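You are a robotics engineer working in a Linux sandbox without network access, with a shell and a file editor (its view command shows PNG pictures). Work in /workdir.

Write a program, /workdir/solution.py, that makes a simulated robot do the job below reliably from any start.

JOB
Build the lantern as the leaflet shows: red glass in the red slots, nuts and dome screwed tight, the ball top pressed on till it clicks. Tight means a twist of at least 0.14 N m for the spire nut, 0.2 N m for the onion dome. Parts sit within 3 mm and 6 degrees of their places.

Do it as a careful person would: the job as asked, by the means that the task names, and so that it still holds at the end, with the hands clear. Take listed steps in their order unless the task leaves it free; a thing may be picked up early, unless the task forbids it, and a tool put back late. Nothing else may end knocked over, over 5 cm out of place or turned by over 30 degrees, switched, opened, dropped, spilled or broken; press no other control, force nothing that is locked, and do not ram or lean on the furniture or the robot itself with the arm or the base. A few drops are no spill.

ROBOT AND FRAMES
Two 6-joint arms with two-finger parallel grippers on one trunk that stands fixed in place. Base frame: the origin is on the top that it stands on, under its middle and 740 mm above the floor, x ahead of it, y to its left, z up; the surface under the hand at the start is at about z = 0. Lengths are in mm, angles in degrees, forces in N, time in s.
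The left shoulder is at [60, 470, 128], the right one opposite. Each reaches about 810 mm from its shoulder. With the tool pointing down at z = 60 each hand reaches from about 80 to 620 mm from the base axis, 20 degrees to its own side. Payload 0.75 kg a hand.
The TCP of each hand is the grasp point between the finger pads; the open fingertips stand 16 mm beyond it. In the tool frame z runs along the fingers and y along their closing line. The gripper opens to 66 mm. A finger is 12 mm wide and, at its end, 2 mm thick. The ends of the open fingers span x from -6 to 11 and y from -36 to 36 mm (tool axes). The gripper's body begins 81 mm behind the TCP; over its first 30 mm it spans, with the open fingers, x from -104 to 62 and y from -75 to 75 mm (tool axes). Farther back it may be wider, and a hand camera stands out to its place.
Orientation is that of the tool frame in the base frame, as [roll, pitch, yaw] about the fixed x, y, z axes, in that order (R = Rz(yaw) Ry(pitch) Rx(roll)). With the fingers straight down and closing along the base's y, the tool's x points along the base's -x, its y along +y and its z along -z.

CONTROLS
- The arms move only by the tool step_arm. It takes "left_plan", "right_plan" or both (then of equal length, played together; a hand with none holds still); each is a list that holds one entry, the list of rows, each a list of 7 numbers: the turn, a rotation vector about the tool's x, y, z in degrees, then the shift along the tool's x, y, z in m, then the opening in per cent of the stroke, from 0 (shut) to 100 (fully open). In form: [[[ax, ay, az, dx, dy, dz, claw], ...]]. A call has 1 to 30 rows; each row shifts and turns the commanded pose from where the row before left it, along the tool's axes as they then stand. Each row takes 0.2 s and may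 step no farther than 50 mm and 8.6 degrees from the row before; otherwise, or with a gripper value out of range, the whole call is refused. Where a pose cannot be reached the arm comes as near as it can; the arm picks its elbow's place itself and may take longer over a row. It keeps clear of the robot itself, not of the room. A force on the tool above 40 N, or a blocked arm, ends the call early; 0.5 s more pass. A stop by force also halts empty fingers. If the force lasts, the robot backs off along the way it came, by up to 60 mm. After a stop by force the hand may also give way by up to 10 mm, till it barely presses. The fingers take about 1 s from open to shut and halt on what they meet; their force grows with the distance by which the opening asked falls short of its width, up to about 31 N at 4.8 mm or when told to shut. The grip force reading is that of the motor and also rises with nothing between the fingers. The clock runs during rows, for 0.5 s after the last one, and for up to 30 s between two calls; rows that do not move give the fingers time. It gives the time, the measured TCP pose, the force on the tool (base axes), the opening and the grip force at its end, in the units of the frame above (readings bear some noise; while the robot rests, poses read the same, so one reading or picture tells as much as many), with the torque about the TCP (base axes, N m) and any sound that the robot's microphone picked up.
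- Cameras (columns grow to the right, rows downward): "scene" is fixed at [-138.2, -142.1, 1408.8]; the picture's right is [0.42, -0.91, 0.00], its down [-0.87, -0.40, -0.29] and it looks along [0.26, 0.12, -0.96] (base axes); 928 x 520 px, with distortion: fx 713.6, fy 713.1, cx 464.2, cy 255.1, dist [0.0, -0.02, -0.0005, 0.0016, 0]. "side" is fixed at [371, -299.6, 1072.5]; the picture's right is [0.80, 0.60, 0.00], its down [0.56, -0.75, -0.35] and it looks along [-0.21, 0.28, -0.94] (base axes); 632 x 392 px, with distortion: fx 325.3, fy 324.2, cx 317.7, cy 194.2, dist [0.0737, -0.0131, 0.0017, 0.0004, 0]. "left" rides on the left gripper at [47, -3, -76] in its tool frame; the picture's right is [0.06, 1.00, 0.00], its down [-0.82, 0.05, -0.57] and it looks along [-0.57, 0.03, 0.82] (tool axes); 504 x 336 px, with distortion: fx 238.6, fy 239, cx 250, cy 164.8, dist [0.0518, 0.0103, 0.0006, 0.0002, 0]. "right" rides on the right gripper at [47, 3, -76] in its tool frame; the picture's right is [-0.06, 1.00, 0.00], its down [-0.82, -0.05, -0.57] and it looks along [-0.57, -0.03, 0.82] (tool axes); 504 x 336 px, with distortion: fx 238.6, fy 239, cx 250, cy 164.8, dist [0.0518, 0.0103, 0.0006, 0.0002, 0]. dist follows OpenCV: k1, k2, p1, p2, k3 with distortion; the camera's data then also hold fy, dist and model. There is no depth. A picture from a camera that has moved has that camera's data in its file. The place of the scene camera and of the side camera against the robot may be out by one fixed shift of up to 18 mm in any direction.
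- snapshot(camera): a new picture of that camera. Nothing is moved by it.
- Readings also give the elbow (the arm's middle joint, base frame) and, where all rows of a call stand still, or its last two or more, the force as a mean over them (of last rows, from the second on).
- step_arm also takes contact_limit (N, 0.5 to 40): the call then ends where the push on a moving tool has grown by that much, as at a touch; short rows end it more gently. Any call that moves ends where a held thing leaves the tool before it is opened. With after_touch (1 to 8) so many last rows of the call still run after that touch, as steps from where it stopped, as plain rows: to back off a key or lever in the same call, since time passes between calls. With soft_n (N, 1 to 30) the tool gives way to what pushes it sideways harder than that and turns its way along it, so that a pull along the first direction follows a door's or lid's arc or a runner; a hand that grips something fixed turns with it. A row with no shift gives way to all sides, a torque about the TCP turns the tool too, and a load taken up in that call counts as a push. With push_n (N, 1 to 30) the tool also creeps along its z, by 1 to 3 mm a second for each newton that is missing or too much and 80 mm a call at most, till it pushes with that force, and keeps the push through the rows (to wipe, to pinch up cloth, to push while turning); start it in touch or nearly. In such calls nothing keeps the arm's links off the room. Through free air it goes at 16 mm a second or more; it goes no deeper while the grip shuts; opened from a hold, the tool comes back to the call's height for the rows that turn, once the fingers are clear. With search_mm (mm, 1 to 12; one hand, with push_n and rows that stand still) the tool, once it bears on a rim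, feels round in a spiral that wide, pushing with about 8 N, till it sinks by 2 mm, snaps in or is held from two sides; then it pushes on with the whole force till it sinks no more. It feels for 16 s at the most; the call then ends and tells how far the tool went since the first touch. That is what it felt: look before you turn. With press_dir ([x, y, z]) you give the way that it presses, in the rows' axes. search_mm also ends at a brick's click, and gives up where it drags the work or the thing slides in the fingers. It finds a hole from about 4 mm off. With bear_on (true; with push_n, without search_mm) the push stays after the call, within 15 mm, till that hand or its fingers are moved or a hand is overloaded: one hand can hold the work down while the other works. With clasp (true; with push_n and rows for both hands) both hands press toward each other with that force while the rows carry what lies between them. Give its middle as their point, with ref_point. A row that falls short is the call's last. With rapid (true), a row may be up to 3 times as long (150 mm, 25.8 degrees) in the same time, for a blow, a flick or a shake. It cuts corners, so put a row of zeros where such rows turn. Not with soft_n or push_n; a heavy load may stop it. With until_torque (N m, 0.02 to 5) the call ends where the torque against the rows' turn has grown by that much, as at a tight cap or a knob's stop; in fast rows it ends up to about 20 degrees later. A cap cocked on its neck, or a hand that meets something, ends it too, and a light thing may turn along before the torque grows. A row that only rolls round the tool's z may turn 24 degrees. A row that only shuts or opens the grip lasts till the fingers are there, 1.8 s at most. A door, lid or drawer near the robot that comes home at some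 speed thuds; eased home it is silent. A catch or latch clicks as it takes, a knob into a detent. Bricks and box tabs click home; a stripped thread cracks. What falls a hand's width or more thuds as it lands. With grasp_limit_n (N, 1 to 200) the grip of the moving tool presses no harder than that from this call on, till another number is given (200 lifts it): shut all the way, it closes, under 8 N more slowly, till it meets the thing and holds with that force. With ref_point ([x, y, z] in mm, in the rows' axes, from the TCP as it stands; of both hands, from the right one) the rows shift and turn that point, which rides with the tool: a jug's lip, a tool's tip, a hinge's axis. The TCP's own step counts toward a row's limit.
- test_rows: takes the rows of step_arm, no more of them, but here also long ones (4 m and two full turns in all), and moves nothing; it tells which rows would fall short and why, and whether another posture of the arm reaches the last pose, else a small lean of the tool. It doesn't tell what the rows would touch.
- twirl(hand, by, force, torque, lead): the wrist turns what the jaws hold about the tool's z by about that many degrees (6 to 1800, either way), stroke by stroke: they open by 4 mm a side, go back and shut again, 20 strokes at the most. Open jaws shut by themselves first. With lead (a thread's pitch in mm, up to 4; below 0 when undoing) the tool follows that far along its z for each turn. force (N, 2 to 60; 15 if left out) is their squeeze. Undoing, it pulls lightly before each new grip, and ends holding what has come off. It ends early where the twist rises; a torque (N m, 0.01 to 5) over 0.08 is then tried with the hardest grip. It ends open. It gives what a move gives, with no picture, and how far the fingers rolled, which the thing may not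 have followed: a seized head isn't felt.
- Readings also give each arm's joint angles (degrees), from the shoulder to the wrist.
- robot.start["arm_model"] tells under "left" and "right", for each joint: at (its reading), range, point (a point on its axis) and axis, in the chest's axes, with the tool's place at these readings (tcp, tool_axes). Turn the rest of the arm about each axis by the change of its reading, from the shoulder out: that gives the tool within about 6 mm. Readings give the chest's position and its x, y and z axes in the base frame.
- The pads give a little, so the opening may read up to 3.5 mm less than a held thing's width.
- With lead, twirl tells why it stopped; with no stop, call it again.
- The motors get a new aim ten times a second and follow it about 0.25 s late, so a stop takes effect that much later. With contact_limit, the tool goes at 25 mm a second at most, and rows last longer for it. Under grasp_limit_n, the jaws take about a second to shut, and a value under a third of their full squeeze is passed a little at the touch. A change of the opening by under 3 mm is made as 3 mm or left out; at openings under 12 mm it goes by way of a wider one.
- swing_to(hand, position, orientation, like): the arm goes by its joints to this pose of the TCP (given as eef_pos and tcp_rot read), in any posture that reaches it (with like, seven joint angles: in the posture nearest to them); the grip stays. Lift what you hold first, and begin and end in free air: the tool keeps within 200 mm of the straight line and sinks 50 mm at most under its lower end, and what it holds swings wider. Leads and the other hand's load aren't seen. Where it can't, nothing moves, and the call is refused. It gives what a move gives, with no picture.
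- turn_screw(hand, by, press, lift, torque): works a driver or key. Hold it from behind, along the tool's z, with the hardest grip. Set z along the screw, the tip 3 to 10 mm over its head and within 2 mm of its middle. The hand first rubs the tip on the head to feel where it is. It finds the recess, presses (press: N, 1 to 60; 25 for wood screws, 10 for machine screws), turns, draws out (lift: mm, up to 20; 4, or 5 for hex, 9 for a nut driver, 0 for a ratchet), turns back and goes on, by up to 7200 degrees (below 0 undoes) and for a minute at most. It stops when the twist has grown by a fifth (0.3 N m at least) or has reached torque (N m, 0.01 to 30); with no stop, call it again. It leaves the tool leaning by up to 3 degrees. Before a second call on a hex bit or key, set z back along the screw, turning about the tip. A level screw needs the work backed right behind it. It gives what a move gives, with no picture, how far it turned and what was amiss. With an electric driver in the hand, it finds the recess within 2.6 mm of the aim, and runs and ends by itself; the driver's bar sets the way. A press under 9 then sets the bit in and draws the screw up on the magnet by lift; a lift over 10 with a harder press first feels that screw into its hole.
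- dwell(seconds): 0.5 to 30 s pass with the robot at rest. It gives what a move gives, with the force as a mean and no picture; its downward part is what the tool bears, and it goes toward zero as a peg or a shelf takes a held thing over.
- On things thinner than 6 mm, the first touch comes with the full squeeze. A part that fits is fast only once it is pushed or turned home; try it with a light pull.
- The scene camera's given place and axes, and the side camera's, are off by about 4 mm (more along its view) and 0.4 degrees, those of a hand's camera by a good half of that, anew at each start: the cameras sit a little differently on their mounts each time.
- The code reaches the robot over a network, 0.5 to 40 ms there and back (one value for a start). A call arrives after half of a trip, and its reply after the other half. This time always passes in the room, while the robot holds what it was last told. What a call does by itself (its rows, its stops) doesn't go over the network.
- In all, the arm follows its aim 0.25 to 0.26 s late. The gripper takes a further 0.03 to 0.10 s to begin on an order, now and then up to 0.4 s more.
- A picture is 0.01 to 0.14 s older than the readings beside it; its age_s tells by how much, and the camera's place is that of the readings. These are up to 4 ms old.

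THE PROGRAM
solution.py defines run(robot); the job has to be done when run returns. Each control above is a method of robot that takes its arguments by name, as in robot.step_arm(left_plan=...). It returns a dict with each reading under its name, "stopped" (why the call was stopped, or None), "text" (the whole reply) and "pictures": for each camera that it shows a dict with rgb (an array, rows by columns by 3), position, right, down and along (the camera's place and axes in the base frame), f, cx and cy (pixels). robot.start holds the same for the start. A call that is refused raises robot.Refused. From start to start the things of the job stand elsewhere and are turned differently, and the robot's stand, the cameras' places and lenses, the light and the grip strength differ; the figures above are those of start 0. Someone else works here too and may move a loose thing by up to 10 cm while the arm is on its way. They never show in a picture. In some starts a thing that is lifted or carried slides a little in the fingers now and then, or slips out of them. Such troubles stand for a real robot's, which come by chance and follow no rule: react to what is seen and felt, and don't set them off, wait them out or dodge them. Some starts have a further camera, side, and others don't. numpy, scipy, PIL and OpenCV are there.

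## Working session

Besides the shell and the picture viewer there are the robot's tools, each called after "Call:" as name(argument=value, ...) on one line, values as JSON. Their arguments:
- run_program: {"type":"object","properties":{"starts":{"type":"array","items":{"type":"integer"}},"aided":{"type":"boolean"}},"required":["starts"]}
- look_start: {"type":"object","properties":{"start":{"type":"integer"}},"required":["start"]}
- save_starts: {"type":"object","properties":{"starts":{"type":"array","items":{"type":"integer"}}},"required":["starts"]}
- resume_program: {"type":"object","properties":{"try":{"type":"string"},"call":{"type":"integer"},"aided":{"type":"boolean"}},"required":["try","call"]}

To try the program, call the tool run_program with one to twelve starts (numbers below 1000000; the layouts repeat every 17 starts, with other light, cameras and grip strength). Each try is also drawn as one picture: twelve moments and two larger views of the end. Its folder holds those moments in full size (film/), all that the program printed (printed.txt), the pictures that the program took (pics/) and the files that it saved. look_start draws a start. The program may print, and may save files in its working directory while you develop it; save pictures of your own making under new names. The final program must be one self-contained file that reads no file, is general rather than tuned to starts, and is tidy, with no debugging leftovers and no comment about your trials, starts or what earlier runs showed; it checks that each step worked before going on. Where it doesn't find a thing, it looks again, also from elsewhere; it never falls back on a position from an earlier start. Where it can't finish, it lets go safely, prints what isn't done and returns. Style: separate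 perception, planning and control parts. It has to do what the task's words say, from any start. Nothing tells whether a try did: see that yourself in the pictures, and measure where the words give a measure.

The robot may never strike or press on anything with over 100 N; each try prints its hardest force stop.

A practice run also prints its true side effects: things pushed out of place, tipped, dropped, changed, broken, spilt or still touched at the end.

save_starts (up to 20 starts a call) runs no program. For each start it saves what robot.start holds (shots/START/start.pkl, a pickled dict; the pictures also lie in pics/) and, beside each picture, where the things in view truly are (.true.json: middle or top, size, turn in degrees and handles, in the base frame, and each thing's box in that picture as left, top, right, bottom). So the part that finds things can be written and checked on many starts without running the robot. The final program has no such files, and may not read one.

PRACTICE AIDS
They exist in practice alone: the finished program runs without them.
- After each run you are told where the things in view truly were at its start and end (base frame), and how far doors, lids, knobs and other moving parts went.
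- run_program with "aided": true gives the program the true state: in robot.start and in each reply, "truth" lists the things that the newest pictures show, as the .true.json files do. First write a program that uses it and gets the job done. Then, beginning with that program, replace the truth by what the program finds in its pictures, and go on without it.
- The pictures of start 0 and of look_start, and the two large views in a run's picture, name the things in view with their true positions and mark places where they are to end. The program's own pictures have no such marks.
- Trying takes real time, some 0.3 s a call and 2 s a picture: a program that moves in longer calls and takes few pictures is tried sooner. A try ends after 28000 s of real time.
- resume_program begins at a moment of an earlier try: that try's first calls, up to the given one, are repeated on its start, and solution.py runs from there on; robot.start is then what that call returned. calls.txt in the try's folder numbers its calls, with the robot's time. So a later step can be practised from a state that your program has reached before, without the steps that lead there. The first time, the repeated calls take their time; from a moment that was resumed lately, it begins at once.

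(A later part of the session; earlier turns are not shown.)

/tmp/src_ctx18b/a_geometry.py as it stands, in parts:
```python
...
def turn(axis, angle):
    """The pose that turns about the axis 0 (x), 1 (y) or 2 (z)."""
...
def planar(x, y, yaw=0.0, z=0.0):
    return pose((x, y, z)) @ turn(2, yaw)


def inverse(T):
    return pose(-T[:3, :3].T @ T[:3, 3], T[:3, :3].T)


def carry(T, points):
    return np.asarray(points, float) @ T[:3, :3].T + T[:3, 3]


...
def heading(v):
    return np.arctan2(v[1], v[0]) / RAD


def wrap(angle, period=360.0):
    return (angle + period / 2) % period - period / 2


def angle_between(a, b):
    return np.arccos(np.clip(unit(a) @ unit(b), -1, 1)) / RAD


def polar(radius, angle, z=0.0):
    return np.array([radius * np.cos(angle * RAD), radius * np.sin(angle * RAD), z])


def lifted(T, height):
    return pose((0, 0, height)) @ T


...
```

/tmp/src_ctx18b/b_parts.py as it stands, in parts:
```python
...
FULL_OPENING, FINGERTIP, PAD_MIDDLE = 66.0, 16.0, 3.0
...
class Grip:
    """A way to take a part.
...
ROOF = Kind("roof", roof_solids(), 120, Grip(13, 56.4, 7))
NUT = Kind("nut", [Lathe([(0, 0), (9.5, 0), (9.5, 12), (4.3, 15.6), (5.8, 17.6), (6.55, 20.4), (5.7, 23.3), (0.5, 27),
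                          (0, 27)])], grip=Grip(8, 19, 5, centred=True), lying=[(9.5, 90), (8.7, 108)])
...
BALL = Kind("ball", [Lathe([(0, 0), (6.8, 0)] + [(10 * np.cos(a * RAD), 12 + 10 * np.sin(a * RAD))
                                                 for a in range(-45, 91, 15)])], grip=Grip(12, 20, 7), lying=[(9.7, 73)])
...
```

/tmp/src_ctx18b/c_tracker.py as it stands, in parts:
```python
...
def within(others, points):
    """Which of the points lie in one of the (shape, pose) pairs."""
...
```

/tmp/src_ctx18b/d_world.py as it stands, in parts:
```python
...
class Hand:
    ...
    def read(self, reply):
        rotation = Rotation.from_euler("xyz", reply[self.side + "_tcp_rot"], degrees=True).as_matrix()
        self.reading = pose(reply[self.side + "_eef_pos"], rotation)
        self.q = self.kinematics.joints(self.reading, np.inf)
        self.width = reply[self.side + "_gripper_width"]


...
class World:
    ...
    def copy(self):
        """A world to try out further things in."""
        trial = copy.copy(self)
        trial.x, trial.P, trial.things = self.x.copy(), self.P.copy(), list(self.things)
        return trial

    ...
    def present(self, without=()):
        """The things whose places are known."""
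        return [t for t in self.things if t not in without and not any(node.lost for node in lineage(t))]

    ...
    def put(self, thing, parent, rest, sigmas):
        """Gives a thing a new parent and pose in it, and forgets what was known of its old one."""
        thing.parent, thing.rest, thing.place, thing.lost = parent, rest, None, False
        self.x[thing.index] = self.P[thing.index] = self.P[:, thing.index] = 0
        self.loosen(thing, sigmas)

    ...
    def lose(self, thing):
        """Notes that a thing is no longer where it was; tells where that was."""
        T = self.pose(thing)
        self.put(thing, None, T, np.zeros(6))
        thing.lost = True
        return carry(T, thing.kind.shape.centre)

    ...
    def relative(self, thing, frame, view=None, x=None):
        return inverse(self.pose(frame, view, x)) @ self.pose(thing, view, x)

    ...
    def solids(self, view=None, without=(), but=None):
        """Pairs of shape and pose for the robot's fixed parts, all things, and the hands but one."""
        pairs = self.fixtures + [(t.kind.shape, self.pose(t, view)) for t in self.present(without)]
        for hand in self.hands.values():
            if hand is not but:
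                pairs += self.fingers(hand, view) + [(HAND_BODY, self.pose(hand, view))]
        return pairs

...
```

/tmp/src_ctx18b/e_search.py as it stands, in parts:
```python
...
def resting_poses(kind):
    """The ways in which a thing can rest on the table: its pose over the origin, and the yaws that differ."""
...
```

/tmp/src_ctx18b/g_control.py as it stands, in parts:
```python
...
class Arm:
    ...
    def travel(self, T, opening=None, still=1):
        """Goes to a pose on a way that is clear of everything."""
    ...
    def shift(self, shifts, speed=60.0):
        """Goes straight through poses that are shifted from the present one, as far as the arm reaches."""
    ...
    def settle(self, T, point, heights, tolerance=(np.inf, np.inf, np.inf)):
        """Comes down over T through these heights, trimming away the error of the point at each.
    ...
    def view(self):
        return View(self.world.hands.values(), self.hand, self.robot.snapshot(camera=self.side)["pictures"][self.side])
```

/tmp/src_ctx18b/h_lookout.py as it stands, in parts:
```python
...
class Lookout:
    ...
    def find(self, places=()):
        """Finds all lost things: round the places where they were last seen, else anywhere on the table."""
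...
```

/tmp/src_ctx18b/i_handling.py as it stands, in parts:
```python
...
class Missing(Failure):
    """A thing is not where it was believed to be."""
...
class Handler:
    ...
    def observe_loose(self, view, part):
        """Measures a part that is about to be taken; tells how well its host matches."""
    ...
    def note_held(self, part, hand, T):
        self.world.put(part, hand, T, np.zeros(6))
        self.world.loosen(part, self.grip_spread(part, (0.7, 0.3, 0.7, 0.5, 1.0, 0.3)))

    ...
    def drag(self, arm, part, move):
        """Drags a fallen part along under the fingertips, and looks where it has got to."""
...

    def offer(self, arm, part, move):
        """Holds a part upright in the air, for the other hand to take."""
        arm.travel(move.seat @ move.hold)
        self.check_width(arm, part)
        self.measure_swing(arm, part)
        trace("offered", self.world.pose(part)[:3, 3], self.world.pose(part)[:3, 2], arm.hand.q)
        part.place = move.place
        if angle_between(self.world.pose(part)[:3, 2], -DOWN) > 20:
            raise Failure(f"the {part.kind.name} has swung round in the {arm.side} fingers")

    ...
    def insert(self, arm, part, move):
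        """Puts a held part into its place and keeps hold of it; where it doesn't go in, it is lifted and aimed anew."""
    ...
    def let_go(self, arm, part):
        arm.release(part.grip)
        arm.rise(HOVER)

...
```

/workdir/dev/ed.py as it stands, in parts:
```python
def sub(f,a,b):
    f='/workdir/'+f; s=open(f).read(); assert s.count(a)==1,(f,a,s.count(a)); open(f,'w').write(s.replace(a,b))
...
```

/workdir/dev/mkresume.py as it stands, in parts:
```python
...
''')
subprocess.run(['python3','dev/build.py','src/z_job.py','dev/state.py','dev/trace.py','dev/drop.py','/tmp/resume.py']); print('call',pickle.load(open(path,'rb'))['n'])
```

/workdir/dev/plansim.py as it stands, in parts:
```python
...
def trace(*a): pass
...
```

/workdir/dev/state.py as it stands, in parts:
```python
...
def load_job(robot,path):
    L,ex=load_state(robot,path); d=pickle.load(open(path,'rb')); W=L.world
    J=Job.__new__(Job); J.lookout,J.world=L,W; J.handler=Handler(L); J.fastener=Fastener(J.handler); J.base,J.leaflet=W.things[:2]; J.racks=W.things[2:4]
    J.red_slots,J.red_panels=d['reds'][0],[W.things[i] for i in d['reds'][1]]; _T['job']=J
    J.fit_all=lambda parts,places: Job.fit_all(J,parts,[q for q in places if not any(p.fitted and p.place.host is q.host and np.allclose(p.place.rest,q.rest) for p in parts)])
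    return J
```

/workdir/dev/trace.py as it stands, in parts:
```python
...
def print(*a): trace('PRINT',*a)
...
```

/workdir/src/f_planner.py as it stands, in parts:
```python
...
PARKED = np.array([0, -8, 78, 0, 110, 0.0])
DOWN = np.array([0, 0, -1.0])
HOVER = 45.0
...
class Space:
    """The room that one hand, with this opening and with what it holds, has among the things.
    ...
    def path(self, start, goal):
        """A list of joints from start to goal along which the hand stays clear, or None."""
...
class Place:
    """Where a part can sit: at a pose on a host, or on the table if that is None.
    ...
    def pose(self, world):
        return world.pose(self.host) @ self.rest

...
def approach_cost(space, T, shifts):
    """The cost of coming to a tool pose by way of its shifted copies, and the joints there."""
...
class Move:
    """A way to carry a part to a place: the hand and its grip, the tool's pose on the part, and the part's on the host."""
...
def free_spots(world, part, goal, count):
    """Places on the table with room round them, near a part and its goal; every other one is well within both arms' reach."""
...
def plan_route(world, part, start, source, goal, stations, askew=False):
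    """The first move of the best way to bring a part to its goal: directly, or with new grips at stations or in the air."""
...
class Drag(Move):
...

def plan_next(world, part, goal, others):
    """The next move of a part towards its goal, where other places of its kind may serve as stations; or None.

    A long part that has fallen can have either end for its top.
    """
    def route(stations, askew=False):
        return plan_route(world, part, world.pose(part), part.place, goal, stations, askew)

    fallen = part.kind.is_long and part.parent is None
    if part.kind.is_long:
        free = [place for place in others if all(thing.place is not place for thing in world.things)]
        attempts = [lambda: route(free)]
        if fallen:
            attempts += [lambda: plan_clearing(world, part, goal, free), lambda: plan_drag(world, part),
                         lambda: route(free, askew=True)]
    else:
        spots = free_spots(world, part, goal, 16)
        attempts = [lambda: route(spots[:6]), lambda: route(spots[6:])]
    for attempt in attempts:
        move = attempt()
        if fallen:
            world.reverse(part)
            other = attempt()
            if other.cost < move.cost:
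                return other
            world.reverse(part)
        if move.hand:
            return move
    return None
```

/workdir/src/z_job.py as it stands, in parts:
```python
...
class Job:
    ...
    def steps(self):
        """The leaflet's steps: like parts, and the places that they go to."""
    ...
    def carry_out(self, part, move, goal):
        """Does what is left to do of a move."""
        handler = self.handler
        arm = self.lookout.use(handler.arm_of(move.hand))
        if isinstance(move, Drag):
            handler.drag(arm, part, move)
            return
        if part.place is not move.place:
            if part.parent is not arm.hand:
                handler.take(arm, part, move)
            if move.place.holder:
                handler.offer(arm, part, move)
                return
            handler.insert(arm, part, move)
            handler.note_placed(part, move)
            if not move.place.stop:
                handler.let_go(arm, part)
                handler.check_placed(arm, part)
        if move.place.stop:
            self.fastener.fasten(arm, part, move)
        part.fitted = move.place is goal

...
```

```bash
cd /workdir && cp -r src /tmp/src_ctx19a && cat > /tmp/e1.py <<'EOF'
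exec(open('/workdir/dev/ed.py').read())
sub('src/f_planner.py','''def plan_next(world, part, goal, others):''','''class Retrieval(Move):
    """A move in which a small part that is hemmed in is seized whichever way it lies, and laid down in the open."""


def rough_holds(world, part, hand):
    """The best few ways for a hand to seize a small part with the closing line level, as triples of cost, grip and hold.

    The line does best across the part's axis, next best along it.
    """
    start, picks = world.pose(part), []
    middle, points = carry(start, (0, 0, part.kind.grip.height)), carry(start, part.kind.shape.cloud)
    for yaw, play in itertools.product(heading(start[:, 2]) + np.arange(0, 180, 15), (14, 7)):
        line = polar(1, yaw + 90)
        spans, along = (points - middle) @ line, abs(line @ start[:3, 2]) * (part.kind is not BALL)
        if np.ptp(spans) + play > FULL_OPENING:
            continue
        grip, (x, y, z) = Grip(0, np.ptp(spans), 5, play=play), middle + line * (spans.min() + spans.max()) / 2
        space = Space(world, hand, grip.opening, [part], [], grasping=True)
        for half_turn, tilt in itertools.product((0, 180), (0, 15, -15, 28, -28, 40, -40, 52, -52)):
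            T = planar(x, y, yaw, z) @ grip.pose(half_turn, tilt)
            cost = approach_cost(space, T, [-HOVER * DOWN])[0] + (tilt / 40) ** 2 + 7 / play
            picks.append((cost + along ** 2 * (1 + 8 * (1 - along ** 2)), grip, inverse(start) @ T))
    return sorted((pick for pick in picks if pick[0] < np.inf), key=lambda pick: pick[0])[:4]


def plan_retrieval(world, part, goal, stations):
    """The best way to bring a small part into the open, from where it can be brought to its goal."""
    start, moves = world.pose(part), []
    for hand in world.hands.values():
        for cost, grip, hold in rough_holds(world, part, hand):
            space = Space(world, hand, grip.release, [part], [])
            for spot, yaw in itertools.product(stations, range(0, 360, 45)):
                seat = spot.rest @ turn(2, yaw) @ pose(-start[:3, 3] * (1, 1, 0)) @ start
                total = cost + approach_cost(space, seat @ hold, [-HOVER * DOWN])[0] + stations.index(spot) / 4
                moves.append(Retrieval(total, hand, grip, hold, Place(None, seat), seat))
    moves = sorted((move for move in moves if move.cost < np.inf), key=lambda move: move.cost)[:3]
    return next((move for move in moves if plan_route(world, part, move.seat, move.place, goal, stations).hand), Move(np.inf))


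def plan_next(world, part, goal, others):''')
sub('src/f_planner.py','''        attempts = [lambda: route(spots[:6]), lambda: route(spots[6:])]
''','''        attempts = [lambda: route(spots[:6]), lambda: route(spots[6:])]
        if part.parent is None and part.kind is not ROOF:
            attempts.append(lambda: plan_retrieval(world, part, goal, spots[:6]))
''')
sub('src/i_handling.py','''    def offer(self, arm, part, move):''','''    def seize(self, arm, part, move):
        """Picks up a small part with a rough hold, in which it may turn to any width."""
        pad = np.array([PAD_MIDDLE, 0, FINGERTIP - move.grip.beyond])
        arm.hand.failed_grasps.append(self.world.pose(part) @ move.hold)
        arm.travel(lifted(self.world.pose(part) @ move.hold, HOVER), move.grip.opening)
        self.observe_loose(arm.view(), part)
        arm.settle(self.world.pose(part) @ move.hold, pad, (26, 16, 8))
        self.observe_loose(arm.view(), part)
        arm.settle(self.world.pose(part) @ move.hold, pad, (4, 0.5), (1.0, 1.2, 2.0))
        arm.grip(0)
        trace("seized", part.kind.name, arm.hand.width, move.grip.width)
        if arm.hand.width < move.grip.width / 3:
            raise Missing(part, f"between the {arm.side} fingers")
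        part.grip = Grip(0, arm.hand.width, move.grip.beyond)
        self.note_held(part, arm.hand, self.world.relative(part, arm.hand))
        arm.shift([-35 * DOWN])

    def retrieve(self, arm, part, move):
        """Brings a small part that is hemmed in into the open, and looks how it lies there."""
        if part.parent is not arm.hand:
            self.seize(arm, part, move)
        if arm.hand.width < move.grip.width / 3:
            raise Missing(part, f"in the {arm.side} hand")
        arm.travel(lifted(move.seat @ move.hold, HOVER), still=0)
        arm.settle(move.seat @ move.hold, np.array([0, 0, FINGERTIP]), (18, 8, 3, 0))
        self.world.put(part, None, move.seat, np.zeros(6))
        self.let_go(arm, part)
        self.lookout.find([self.world.lose(part)])

    def offer(self, arm, part, move):''')
sub('src/z_job.py','''        if isinstance(move, Drag):
            handler.drag(arm, part, move)
            return
''','''        if isinstance(move, (Drag, Retrieval)):
            (handler.drag if isinstance(move, Drag) else handler.retrieve)(arm, part, move)
            return
''')
EOF
python3 /tmp/e1.py; sed -n '/def put/,/def loosen/p;/def lose/,/^$/p' src/d_world.py; cat dev/plansim.py | head -40; for m in 10 0 2; do for d in runs/*_start*; do s=${d##*start}; [ $((s%17)) = $m ] && [ -f $d/state_done15.pkl ] && echo $m $d; done | tail -2; done; cat runs/056_start163/pics/1007_left.json; sed -n '/def travel/,/def release/p' src/g_control.py | head -150
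python3 dev/mont.py 5 0.75 $(ls runs/056_start163/pics/*.png | sort -V | tail -30 | head -20); cp /tmp/a.png /tmp/b163.png; ls runs/056_start172/pics/*.png | sort -V | tail -50 | xargs -n1 basename | tr '\n' ' '; python3 dev/mont.py 6 0.6 $(ls runs/056_start172/pics/*.png | sort -V | tail -62 | head -36)
```

```text
    def put(self, thing, parent, rest, sigmas):
        """Gives a thing a new parent and pose in it, and forgets what was known of its old one."""
        thing.parent, thing.rest, thing.place, thing.lost = parent, rest, None, False
        self.x[thing.index] = self.P[thing.index] = self.P[:, thing.index] = 0
        self.loosen(thing, sigmas)

    def reverse(self, thing):
        """Swaps the ends of a part that looks the same from both."""
        flip = end_for_end(thing.kind)
        thing.rest = thing.rest @ from_twist(self.x[thing.index]) @ flip
        self.x[thing.index] = 0
        self.P[thing.index] = adjoint(flip) @ self.P[thing.index]
        self.P[:, thing.index] = self.P[:, thing.index] @ adjoint(flip).T

    def change_posture(self, hand):
        """Forgets those errors of an arm that held only where it was."""
        index = hand.index[-6:]
        self.x[index] = self.P[index] = self.P[:, index] = 0
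        self.P[index, index] = np.square(Hand.LEFT_OVER)

    def lose(self, thing):
    def lose(self, thing):
        """Notes that a thing is no longer where it was; tells where that was."""
        """Notes that a thing is no longer where it was; tells where that was."""
        T = self.pose(thing)
        T = self.pose(thing)
        self.put(thing, None, T, np.zeros(6))
        self.put(thing, None, T, np.zeros(6))
        thing.lost = True
        thing.lost = True
        return carry(T, thing.kind.shape.centre)
        return carry(T, thing.kind.shape.centre)


    def loosen(self, thing, sigmas):
"""Plan-only simulation of the whole job from found states; optionally with loose things shifted at random."""
import sys; sys.path.insert(0,'/workdir/dev')
exec(open('/workdir/dev/t31.py').read().split("if __name__")[0])
def trace(*a): pass
def trace_done(*a): pass
def trace_trouble(*a): pass
class Sim(Job):
    drop=0; rng=np.random.default_rng(0)
    def fall(self,part):
        W=self.world; rng=self.rng; T0=W.pose(part)
        cl=cKDTree(np.vstack([carry(W.pose(o),o.kind.shape.cloud) for o in W.present([part])]+[carry(T,s.cloud) for s,T in W.fixtures]))
        for _ in range(200):
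            c=T0[:3,3]*(1,1,0)+polar(rng.uniform(40,130),rng.uniform(0,360))
            T=planar(*c[:2],rng.uniform(0,360),8 if part.kind is COLUMN else 1.2)@turn(1,90)@turn(2,0 if part.kind is COLUMN else 90)@pose(-part.kind.shape.centre)
            if cl.query(carry(T,part.kind.shape.cloud))[0].min()>9: W.put(part,None,T,np.zeros(6)); return
    def carry_out(self,part,move,goal):
        W=self.world
        if part.kind.is_long and part.parent in self.racks and self.rng.random()<self.drop: self.fall(part); return
        if move.place.holder:
            for h in W.hands.values(): h.q=PARKED.copy()
            move.hand.q=move.place.holder.q; move.hand.width=move.grip.width; W.put(part,move.hand,inverse(W.pose(move.hand))@move.seat,np.zeros(6)); part.place=move.place
            self.log.append((part.kind.name+' fetch',move.hand.side[0],round(float(move.cost),1),move.hand.q.round(),move.grip.height)); return
        self.handler.note_placed(part,move); part.fitted=move.place is goal
        if move.place.stop: part.rest=move.place.rest
        for h in W.hands.values(): h.q=PARKED.copy()
        move.hand.q=move.hand.kinematics.joints(lifted(W.pose(move.place.host)@move.seat@move.hold,20))
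        if move.hand.q is None: move.hand.q=PARKED.copy()
        self.log.append((part.kind.name,move.hand.side[0],round(float(move.cost),1),int(round(np.arctan2(np.hypot(*move.hold[:2,2]),-move.hold[2,2])/RAD)),part.fitted))
def shake(W,rng,kinds):
    for t in W.things:
        if t.kind in kinds and t.parent is None:
            cl=cKDTree(np.vstack([carry(W.pose(o),o.kind.shape.cloud) for o in W.present([t,*W.children(t)])]+[carry(T,s.cloud) for s,T in W.fixtures])[:,:2])
            T0=W.pose(t); c=carry(T0,t.kind.shape.centre)*(1,1,0)
            for _ in range(100):
                T=pose(c+polar(rng.uniform(30,100),rng.uniform(0,360)))@turn(2,rng.uniform(-180,180) if t.kind.shape.radius<80 else rng.uniform(-25,25))@pose(-c)@T0
                p=carry(T,t.kind.shape.cloud)
                if cl.query(p[:,:2])[0].min()>20 and 100<p[:,0].mean()<560 and abs(p[:,1].mean())<480: W.put(t,None,T,np.zeros(6)); break
def sim(run,seed=0,only=None):
    J=load_job(None,f'/workdir/runs/{run}/state_found.pkl'); J.__class__=Sim; J.log=[]; J.drop=float(os.environ.get('DROP',0)); W=J.world
    if seed: shake(W,np.random.default_rng(seed),(NUT,BALL,DOME,SOCKET,CANDLE,ROOF))
10 runs/037_start78
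10 runs/042_start95
0 runs/042_start102
0 runs/045_start119
2 runs/039_start87
2 runs/045_start121
{"position": [169.0, -18.2, 219.7], "right": [0.6338, 0.7694, -0.0794], "down": [0.666, -0.4907, 0.5618], "along": [0.3934, -0.4088, -0.8235], "f": 238.6, "cx": 250.0, "cy": 164.8, "fy": 239.0, "dist": [0.0518, 0.0103, 0.0006, 0.0002, 0], "model": "radial", "age_s": 0.036}    def travel(self, T, opening=None, still=1):
        """Goes to a pose on a way that is clear of everything."""
        wide = max(self.opening, opening or 0)
        space = Space(self.world, self.hand, self.hand.width if self.world.children(self.hand) else wide)
        goal = space.joints(T)
        path = None if goal is None else space.path(self.kinematics.joints(self.tool, np.inf), goal)
        if path is None:
            raise Failure(f"the {self.side} arm has no clear way")
        self.opening = opening or self.opening
        if effort(path[0], goal) > 0.5:
            self.world.change_posture(self.hand)
        self.follow(path, still)

    def shift(self, shifts, speed=60.0):
        """Goes straight through poses that are shifted from the present one, as far as the arm reaches."""
        start, space, points = self.tool, Space(self.world, self.hand, self.hand.width), [np.zeros(3)]
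        for shift in shifts:
            points += list(np.linspace(points[-1], shift, 2 + int(np.linalg.norm(shift - points[-1]) / speed / 0.2))[1:])
        poses = list(itertools.takewhile(lambda T: space.joints(T) is not None, (pose(p) @ start for p in points[1:])))
        self.relax()
        return not poses or self.play(self.led([self.aim(T) for T in poses]))

    def rise(self, height):
        return self.shift([-height * DOWN])

    def error(self, T, point):
        """How far a point that rides on the tool, and the tool's turn, are from where the pose T has them."""
        tool = self.tool
        return np.r_[carry(tool, point) - carry(T, point), to_twist(pose(rotation=tool[:3, :3] @ T[:3, :3].T))[3:]]

    def lower(self, T, point, speed=30.0, **options):
        """Goes straight to T, trimmed about a point on the tool by what earlier moves fell short of."""
        centre, start = carry(T, point), self.kinematics.forward(self.goal)
        goal = self.kinematics.forward(self.aim(pose(centre) @ from_twist(self.trim) @ pose(-centre) @ T))
        twist = to_twist(inverse(start) @ goal)
        count = 1 + int(np.linalg.norm(twist[:3]) / speed / 0.2)
        way = [self.kinematics.joints(start @ from_twist(twist * k / count), np.inf) for k in range(1, count + 1)]
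        return self.play(self.led(way), **options)

    def settle(self, T, point, heights, tolerance=(np.inf, np.inf, np.inf)):
        """Comes down over T through these heights, trimming away the error of the point at each.

        It goes on in a few small steps till the errors sideways, in height and in yaw are within the tolerance.
        Tells whether the way down was free.
        """
        for k, height in enumerate([*heights, *(heights[-1] - 0.4 * np.arange(1, 5))]):
            lag = self.lag
            if not self.lower(lifted(T, height), point):
                raise Failure(f"the {self.side} arm was stopped on its way down")
            error = self.error(lifted(T, max(height, heights[-1])), point)
            trace("settle", height, error, self.trim)
            if error[2] > 8 and self.lag > lag + 2.5:
                return False
            if k >= len(heights) - 1 and np.all(np.abs([np.hypot(*error[:2]), error[2], error[5]]) < tolerance):
                break
            self.trim = np.clip(self.trim - error * self.TRIM_GAIN, -self.TRIM_LIMIT, self.TRIM_LIMIT)
        return True

    def grip(self, opening):
        self.opening = opening
        if not self.play([self.command] * (1 if opening else 2)):
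            self.play([self.command] * 2)

    def release(self, grip):
587_left.png 589_left.png 591_left.png 593_left.png 597_right.png 600_right.png 609_right.png 620_right.png 624_left.png 627_left.png 634_left.png 643_left.png 646_right.png 649_right.png 661_right.png 668_right.png 672_left.png 675_left.png 686_left.png 688_left.png 690_left.png 692_left.png 694_left.png 697_right.png 700_right.png 708_right.png 720_right.png 722_right.png 725_right.png 733_right.png 745_right.png 752_right.png 761_right.png 771_right.png 782_right.png 792_right.png 802_right.png 815_right.png 823_right.png 836_left.png 839_left.png 846_left.png 858_left.png 868_left.png 877_left.png 886_left.png 893_left.png 910_left.png 928_left.png 936_left.png 
```

View /tmp/b163.png

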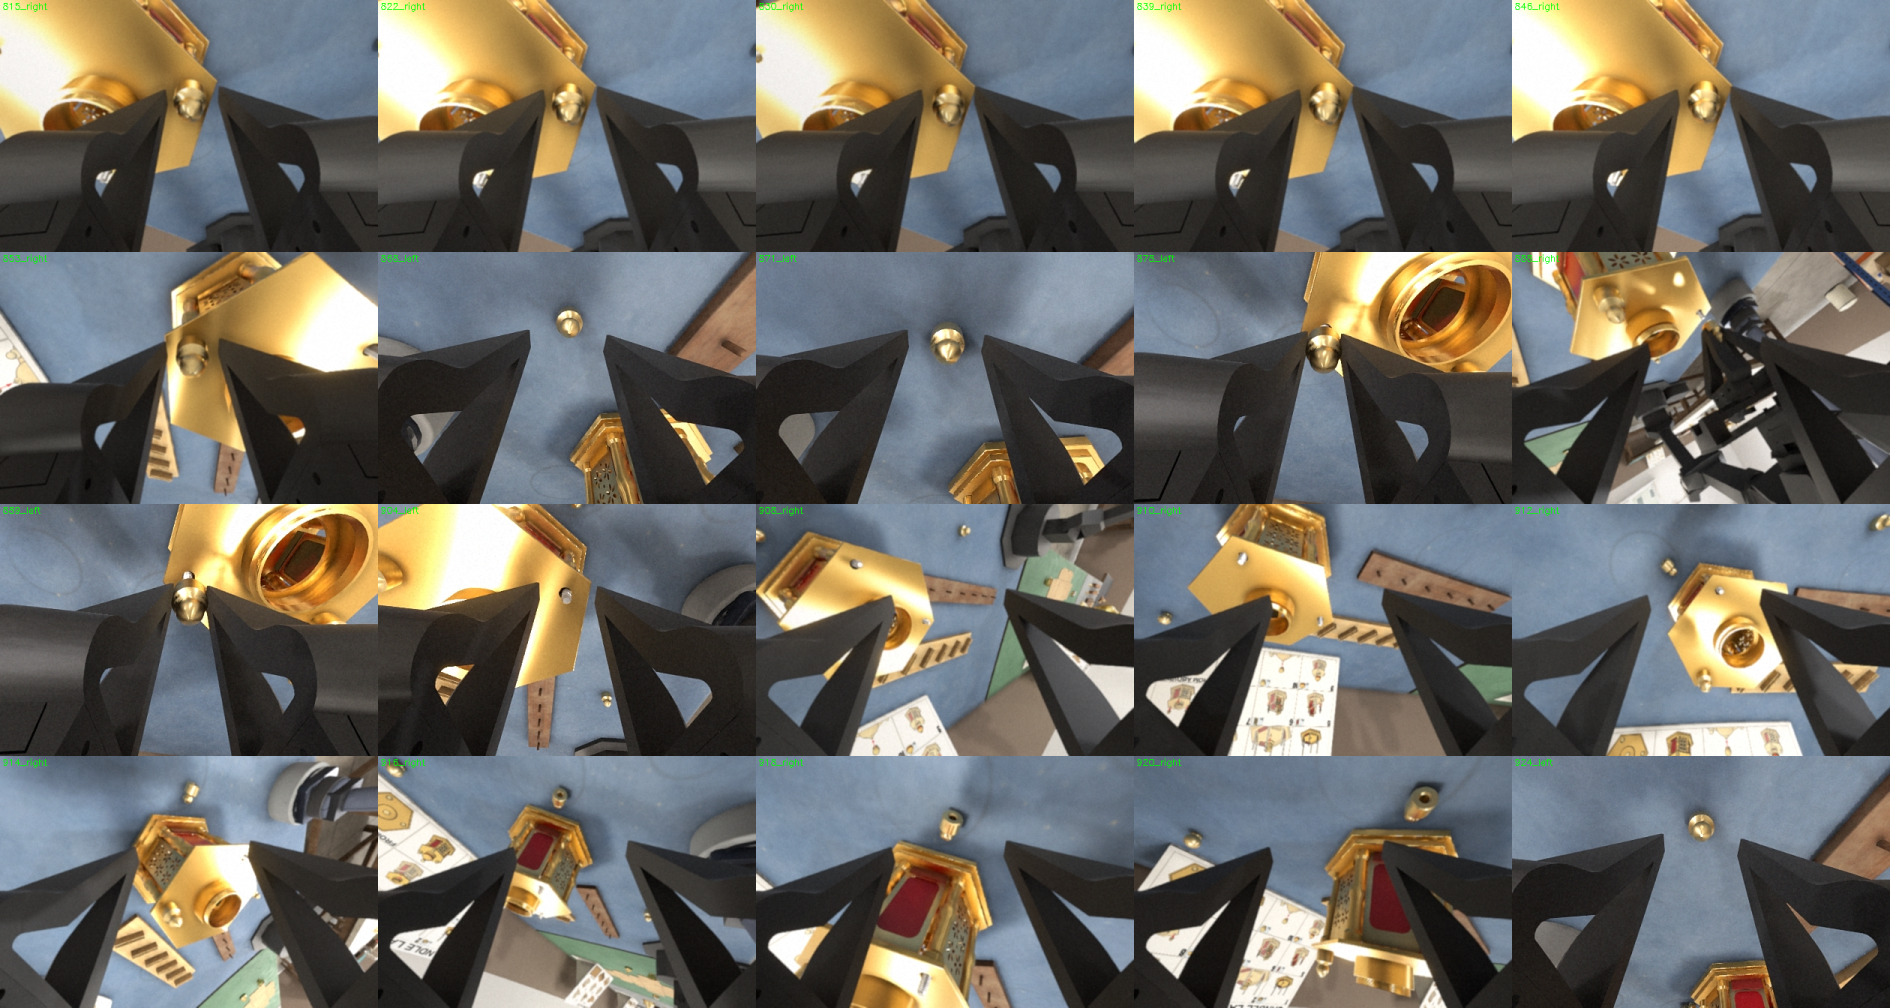

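View /tmp/a.png

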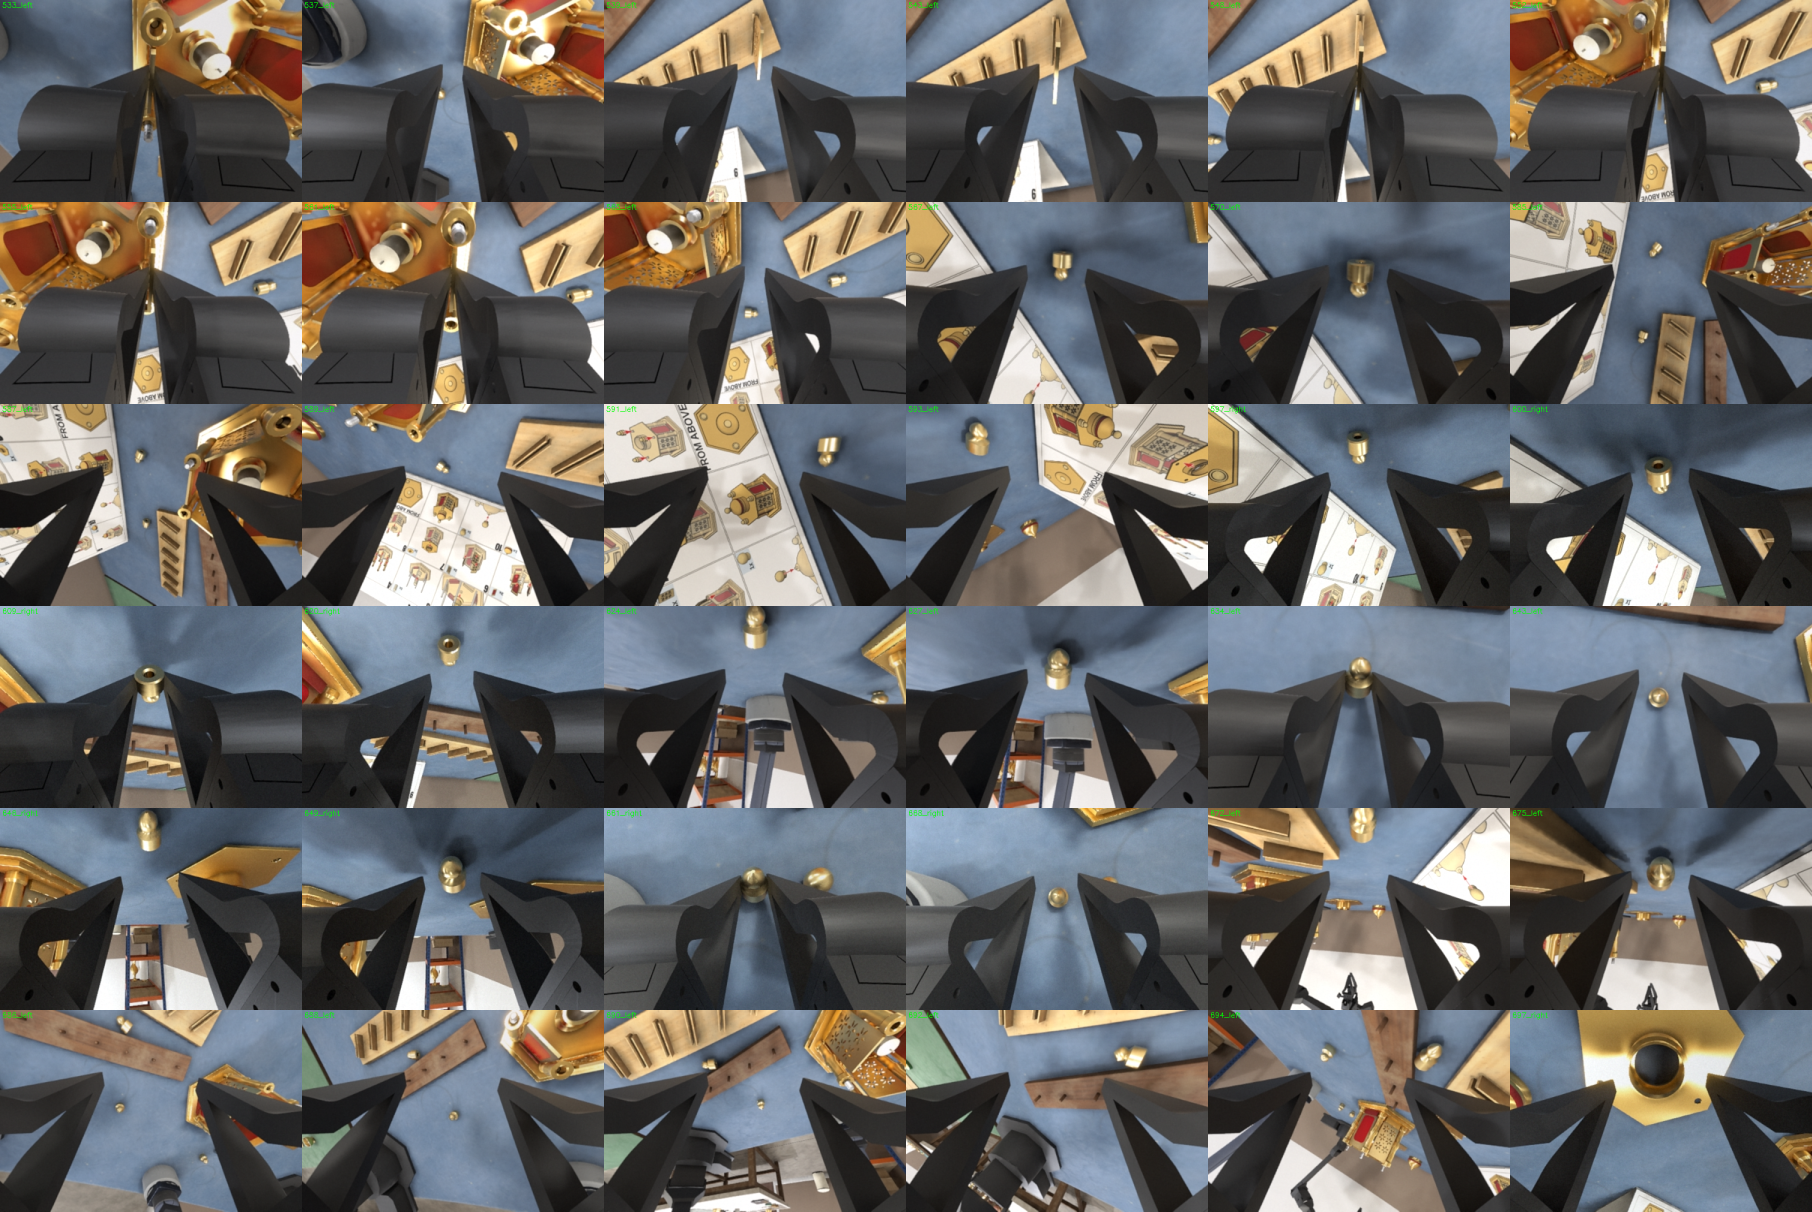

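```bash
cd /workdir && export OMP_NUM_THREADS=1 OPENBLAS_NUM_THREADS=1 && head -12 dev/t31.py; cat > /tmp/t90.py <<'EOF'
import sys,time; sys.path.insert(0,'/workdir/dev')
exec(open('/workdir/dev/t31.py').read().split("if __name__")[0])
def trace(*a): pass
def trace_exits(*a): pass
run,seed,n=sys.argv[1],int(sys.argv[2]),int(sys.argv[3])
J=load_job(None,f'/workdir/runs/{run}/state_done15.pkl'); W=J.world; rng=np.random.default_rng(seed)
S=J.steps(); nut=S[6][0][0]; goal=S[6][1][0]
for h in W.hands.values(): h.q=PARKED.copy()
cl=cKDTree(np.vstack([carry(W.pose(o),o.kind.shape.cloud) for o in W.present([nut])]+[carry(T,s.cloud) for s,T in W.fixtures]))
for k in range(n):
    host=[J.base,J.base,J.racks[0]][k%3]
    while True:
        c=W.pose(host)[:3,3]*(1,1,0)+polar(rng.uniform(80,125) if host is J.base else rng.uniform(20,150),rng.uniform(0,360))
        T=planar(*c[:2],rng.uniform(0,360))@resting_poses(NUT)[1][0]
        gap=cl.query(carry(T,NUT.shape.cloud))[0].min()
        if 1.5<gap<22 and not within(W.solids(without=[nut]),carry(T,NUT.shape.cloud)).any(): break
    W.put(nut,None,T,np.zeros(6)); t=time.time(); spots=free_spots(W,nut,goal,16)
    r=plan_route(W,nut,T,None,goal,spots[:6]); t1=time.time()
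    m=plan_retrieval(W,nut,goal,spots[:6]) if not r.hand else None
    rel=W.relative(nut,host)
    print(run,host.kind.name,c[:2].round(),'gap %.0f'%gap,'axis-vs-radial %.0f'%wrap(heading(T[:,2])-heading(c-W.pose(host)[:3,3]),360),'route',bool(r.hand),'%.1fs'%(t1-t),
      '' if m is None else ('RETRIEVE %s cost %.1f w %.0f open %.0f tilt %.0f along %.2f %.1fs'%(m.hand.side,m.cost,m.grip.width,m.grip.opening,angle_between((T@m.hold)[:3,2],DOWN),abs(m.hold[2,1]),time.time()-t1) if m.hand else 'NONE %.1fs'%(time.time()-t1)),flush=True)
EOF
python3 dev/build.py src/z_job.py dev/state.py dev/trace.py >/dev/null; (timeout 100 python3 /tmp/t90.py 042_start95 1 12 > /tmp/o1 2>&1 &  timeout 100 python3 /tmp/t90.py 045_start119 2 12 > /tmp/o2 2>&1; wait); cat /tmp/o1 /tmp/o2
```

```text
import sys; sys.path.insert(0,'/workdir/dev')
exec(open('/workdir/dev/lib.py').read()); exec(open('/workdir/src/z_job.py').read())
def plot(W,name):
    im=np.full((820,1200,3),255,np.uint8)
    px=lambda p:(int(600-p[1]),int(780-p[0]))
    for t in W.present():
        for p in carry(W.pose(t),t.kind.shape.cloud): cv2.circle(im,px(p),1,(0,0,255) if t.kind is NUT else (120,120,120),-1)
        if t.kind is NUT: cv2.line(im,px(W.pose(t)[:3,3]),px(carry(W.pose(t),(0,0,45))),(255,0,0),1)
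    for sh,T in W.fixtures:
        for p in carry(T,sh.cloud): cv2.circle(im,px(p),1,(0,0,0),-1)
    cv2.putText(im,name,(10,30),0,1,(0,0,0),2)
    return im
042_start95 base [363. -50.] gap 10 axis-vs-radial 70 route False 10.8s NONE 42.7s
042_start95 base [219.  95.] gap 7 axis-vs-radial 40 route False 8.6s RETRIEVE left cost 3.3 w 29 open 43 tilt 15 along 0.97 16.8s
042_start95 column rack [298. 319.] gap 14 axis-vs-radial 97 route True 11.4s 
045_start119 base [288. 102.] gap 3 axis-vs-radial -174 route True 16.2s 
045_start119 base [214. -27.] gap 16 axis-vs-radial -148 route False 17.6s RETRIEVE right cost 1.4 w 19 open 33 tilt 28 along 0.00 13.4s
045_start119 column rack [241. 231.] gap 3 axis-vs-radial -102 route False 3.7s RETRIEVE left cost 4.1 w 29 open 36 tilt 15 along 0.97 11.6s
045_start119 base [353. 105.] gap 8 axis-vs-radial 57 route False 5.4s RETRIEVE left cost 3.1 w 29 open 43 tilt 28 along 0.97 14.1s
045_start119 base [396. -50.] gap 5 axis-vs-radial -42 route True 11.6s 
```

```bash
cd /workdir && export OMP_NUM_THREADS=1 OPENBLAS_NUM_THREADS=1 && sed -e 's/^    r=plan_route.*/    r=Move(np.inf); t1=time.time()\n    for h in W.hands.values(): print("  holds",h.side,[(round(c,1),round(g.width),round(angle_between((T@H)[:3,2],DOWN))) for c,g,H in rough_holds(W,nut,h)],"%.1f"%(time.time()-t1),flush=True)\n    print([ (s.rest[:2,3], bool(plan_move(W,nut,s.rest,s,goal).hand)) for s in spots[:6]], goal.pose(W)[:3,3], time.time()-t1)\n    continue/' /tmp/t90.py > /tmp/t91.py; (timeout 60 python3 /tmp/t91.py 042_start95 1 12 > /tmp/o1 2>&1 &  timeout 60 python3 /tmp/t91.py 045_start119 3 12 > /tmp/o2 2>&1; wait); cat /tmp/o1 /tmp/o2 | cut -c1-330
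```

```text
  holds left [] 0.6
  holds right [(np.float64(2.9), 29, 28), (np.float64(3.1), 27, 28), (np.float64(3.4), 29, 28), (np.float64(3.4), 27, 28)] 1.9
[(array([ 275., -185.]), False), (array([125.,  10.]), False), (array([ 170., -140.]), False), (array([155., -50.]), False), (array([ 335., -185.]), False), (array([170.,  55.]), False)] [267.22  44.03 116.64] 2.515176773071289
  holds left [(np.float64(2.7), 29, 15), (np.float64(3.2), 29, 15), (np.float64(4.0), 29, 28), (np.float64(4.5), 29, 28)] 1.1
  holds right [] 1.6
[(array([ 170., -140.]), False), (array([125.,  10.]), False), (array([125., 175.]), True), (array([155., -50.]), False), (array([ 275., -185.]), False), (array([170.,  55.]), False)] [267.22  44.03 116.64] 2.341775894165039
  holds left [(np.float64(0.5), 19, 0), (np.float64(0.6), 19, 15), (np.float64(0.7), 19, 15), (np.float64(1.0), 19, 28)] 1.4
  holds right [] 1.4
[(array([410., 415.]), True), (array([125.,  10.]), False), (array([125., 175.]), True), (array([155., -50.]), False), (array([ 170., -140.]), False), (array([170.,  55.]), False)] [267.22  44.03 116.64] 2.2973532676696777
  holds left [(np.float64(4.4), 25, 28), (np.float64(4.9), 25, 28), (np.float64(7.7), 27, 40)] 1.0
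  holds right [] 1.9
[(array([ 170., -140.]), False), (array([125.,  10.]), False), (array([ 275., -185.]), False), (array([155., -50.]), False), (array([ 215., -185.]), False), (array([170.,  55.]), False)] [267.22  44.03 116.64] 2.4860663414001465
  holds left [(np.float64(3.2), 29, 28), (np.float64(3.5), 29, 28), (np.float64(4.0), 29, 40), (np.float64(4.1), 27, 28)] 1.1
  holds right [] 1.6
[(array([ 170., -140.]), False), (array([125.,  10.]), False), (array([ 275., -185.]), False), (array([155., -50.]), False), (array([125., 175.]), True), (array([170.,  55.]), False)] [267.22  44.03 116.64] 2.253854990005493
  holds left [(np.float64(1.2), 19, 15), (np.float64(1.2), 19, 0), (np.float64(1.3), 21, 0), (np.float64(1.4), 19, 0)] 0.9
  holds right [] 1.0
[(array([125., 175.]), True), (array([125.,  10.]), False), (array([ 275., -185.]), False), (array([155., -50.]), False), (array([ 170., -140.]), False), (array([170.,  55.]), False)] [267.22  44.03 116.64] 1.697153091430664
  holds left [(np.float64(3.5), 19, 40), (np.float64(3.7), 21, 28), (np.float64(3.8), 21, 28), (np.float64(3.9), 21, 40)] 1.0
  holds right [(np.float64(3.8), 29, 28), (np.float64(4.1), 29, 28), (np.float64(5.4), 27, 40), (np.float64(5.6), 27, 40)] 2.5
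[(array([ 275., -185.]), False), (array([125.,  10.]), False), (array([ 170., -140.]), False), (array([155., -50.]), False), (array([ 335., -185.]), False), (array([170.,  55.]), False)] [267.22  44.03 116.64] 3.2144761085510254
  holds left [(np.float64(1.6), 19, 28), (np.float64(1.7), 19, 28), (np.float64(2.0), 19, 28), (np.float64(2.1), 19, 28)] 1.3
  holds right [] 1.8
[(array([ 275., -185.]), False), (array([125.,  10.]), False), (array([ 170., -140.]), False), (array([155., -50.]), False), (array([125., 175.]), True), (array([170.,  55.]), False)] [267.22  44.03 116.64] 2.6215462684631348
  holds left [(np.float64(3.0), 28, 0), (np.float64(3.1), 28, 15), (np.float64(3.2), 29, 15), (np.float64(3.2), 29, 0)] 1.1
  holds right [] 1.2
[(array([125., 175.]), True), (array([125.,  10.]), False), (array([ 170., -140.]), False), (array([155., -50.]), False), (array([ 275., -185.]), False), (array([170.,  55.]), False)] [267.22  44.03 116.64] 1.939469337463379
  holds left [] 1.3
  holds right [(np.float64(5.1), 27, 28), (np.float64(5.6), 27, 40), (np.float64(5.6), 27, 28), (np.float64(6.1), 27, 40)] 2.6
[(array([ 170., -140.]), False), (array([125.,  10.]), False), (array([ 275., -185.]), False), (array([155., -50.]), False), (array([ 215., -185.]), False), (array([170.,  55.]), False)] [267.22  44.03 116.64] 3.2917754650115967
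  holds left [(np.float64(4.2), 27, 28), (np.float64(4.7), 27, 28), (np.float64(5.3), 28, 15), (np.float64(5.5), 28, 28)] 1.2
  holds right [] 1.7
[(array([ 275., -185.]), False), (array([125.,  10.]), False), (array([ 170., -140.]), False), (array([155., -50.]), False), (array([ 335., -170.]), False), (array([170.,  55.]), False)] [267.22  44.03 116.64] 2.377908706665039
  holds left [(np.float64(1.0), 19, 0), (np.float64(1.1), 19, 15), (np.float64(1.2), 19, 0), (np.float64(1.2), 19, 15)] 1.6
  holds right [] 1.7
[(array([125., 175.]), True), (array([125.,  10.]), False), (array([ 170., -140.]), False), (array([155., -50.]), False), (array([ 275., -185.]), False), (array([170.,  55.]), False)] [267.22  44.03 116.64] 2.4913339614868164
  holds left [(np.float64(2.8), 27, 28), (np.float64(3.3), 27, 28), (np.float64(3.6), 29, 28), (np.float64(4.0), 29, 40)] 1.1
  holds right [] 1.6
[(array([ 260., -170.]), False), (array([155., -20.]), True), (array([ 200., -140.]), False), (array([170.,  40.]), True), (array([ 320., -200.]), False), (array([110., -65.]), True)] [370.85  44.59 116.27] 2.8122622966766357
  holds left [(np.float64(1.3), 19, 28), (np.float64(1.8), 19, 28), (np.float64(1.8), 19, 40), (np.float64(1.9), 21, 28)] 1.5
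  holds right [] 2.0
[(array([200., 130.]), True), (array([155., -20.]), True), (array([ 245., -155.]), False), (array([170.,  40.]), True), (array([395., 145.]), True), (array([110., -65.]), True)] [370.85  44.59 116.27] 3.31134033203125
  holds left [(np.float64(1.8), 19, 15), (np.float64(1.9), 27, 0), (np.float64(1.9), 27, 15), (np.float64(1.9), 27, 0)] 1.3
  holds right [(np.float64(5.5), 21, 40), (np.float64(6.2), 25, 40)] 1.4
[(array([200., 130.]), True), (array([155.,  -5.]), True), (array([ 170., -125.]), False), (array([110., -50.]), True), (array([ 110., -110.]), False), (array([170., -65.]), True)] [370.85  44.59 116.27] 2.502012252807617
  holds left [(np.float64(1.6), 19, 28), (np.float64(1.7), 19, 15), (np.float64(1.8), 21, 15), (np.float64(1.9), 21, 28)] 1.1
  holds right [] 1.3
[(array([200., 130.]), True), (array([155.,  -5.]), True), (array([ 215., -140.]), False), (array([110., -50.]), True), (array([410., 355.]), True), (array([170., -65.]), True)] [370.85  44.59 116.27] 2.508964776992798
  holds left [(np.float64(1.3), 19, 28), (np.float64(1.8), 19, 28), (np.float64(1.9), 21, 28), (np.float64(2.4), 21, 28)] 0.8
  holds right [(np.float64(1.4), 19, 28), (np.float64(1.9), 19, 28), (np.float64(1.9), 21, 28), (np.float64(2.3), 27, 28)] 2.1
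[(array([ 215., -140.]), False), (array([155., -20.]), True), (array([ 155., -125.]), False), (array([170.,  40.]), True), (array([ 275., -170.]), False), (array([110., -65.]), True)] [370.85  44.59 116.27] 3.091648817062378
  holds left [(np.float64(2.1), 29, 0), (np.float64(2.2), 29, 15), (np.float64(2.5), 27, 15), (np.float64(2.5), 29, 0)] 0.8
  holds right [] 0.9
[(array([200., 130.]), True), (array([155.,  -5.]), True), (array([410., 355.]), True), (array([110., -50.]), True), (array([410., 415.]), True), (array([170., -65.]), True)] [370.85  44.59 116.27] 2.325897455215454
  holds left [] 0.7
  holds right [(np.float64(4.8), 28, 28), (np.float64(5.2), 28, 40), (np.float64(5.3), 28, 28), (np.float64(5.3), 29, 28)] 2.1
[(array([ 260., -170.]), False), (array([155., -20.]), True), (array([ 200., -140.]), False), (array([170.,  40.]), True), (array([ 320., -200.]), False), (array([110., -65.]), True)] [370.85  44.59 116.27] 3.369736909866333
  holds left [(np.float64(1.3), 19, 28), (np.float64(1.8), 19, 28), (np.float64(1.8), 21, 28), (np.float64(1.9), 19, 40)] 1.5
  holds right [(np.float64(1.4), 19, 28), (np.float64(1.9), 19, 28), (np.float64(1.9), 21, 28), (np.float64(2.3), 21, 28)] 2.3
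[(array([200., 130.]), True), (array([155.,  -5.]), True), (array([ 215., -140.]), False), (array([110., -50.]), True), (array([ 155., -125.]), False), (array([170., -65.]), True)] [370.85  44.59 116.27] 3.5541303157806396
  holds left [(np.float64(0.8), 19, 0), (np.float64(0.8), 19, 0), (np.float64(0.8), 19, 15), (np.float64(0.9), 19, 15)] 1.5
  holds right [(np.float64(4.5), 25, 40), (np.float64(5.2), 25, 40), (np.float64(5.5), 27, 28), (np.float64(5.6), 27, 28)] 1.7
[(array([200., 130.]), True), (array([155.,  -5.]), True), (array([ 170., -125.]), False), (array([110., -50.]), True), (array([ 110., -110.]), False), (array([170., -65.]), True)] [370.85  44.59 116.27] 2.933351993560791
  holds left [] 0.5
  holds right [(np.float64(3.2), 29, 28), (np.float64(3.7), 29, 28), (np.float64(4.0), 29, 40), (np.float64(4.3), 29, 40)] 1.6
[(array([ 260., -170.]), False), (array([155., -20.]), True), (array([ 320., -200.]), False), (array([170.,  40.]), True), (array([ 200., -140.]), False), (array([110., -65.]), True)] [370.85  44.59 116.27] 2.7215945720672607
  holds left [(np.float64(2.8), 21, 28), (np.float64(3.2), 21, 28), (np.float64(3.4), 25, 28), (np.float64(3.5), 29, 28)] 1.2
  holds right [(np.float64(3.0), 21, 28), (np.float64(3.4), 21, 28), (np.float64(3.4), 29, 28), (np.float64(3.5), 25, 28)] 2.3
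[(array([ 215., -140.]), False), (array([155., -20.]), True), (array([ 155., -125.]), False), (array([170.,  40.]), True), (array([200., 130.]), True), (array([110., -65.]), True)] [370.85  44.59 116.27] 3.5220210552215576
  holds left [(np.float64(1.8), 27, 15), (np.float64(2.0), 27, 28), (np.float64(2.0), 19, 28), (np.float64(2.2), 21, 28)] 0.7
  holds right [] 0.7
[(array([200., 130.]), True), (array([155.,  -5.]), True), (array([410., 355.]), True), (array([110., -50.]), True), (array([410., 415.]), True), (array([170., -65.]), True)] [370.85  44.59 116.27] 2.1740243434906006
```

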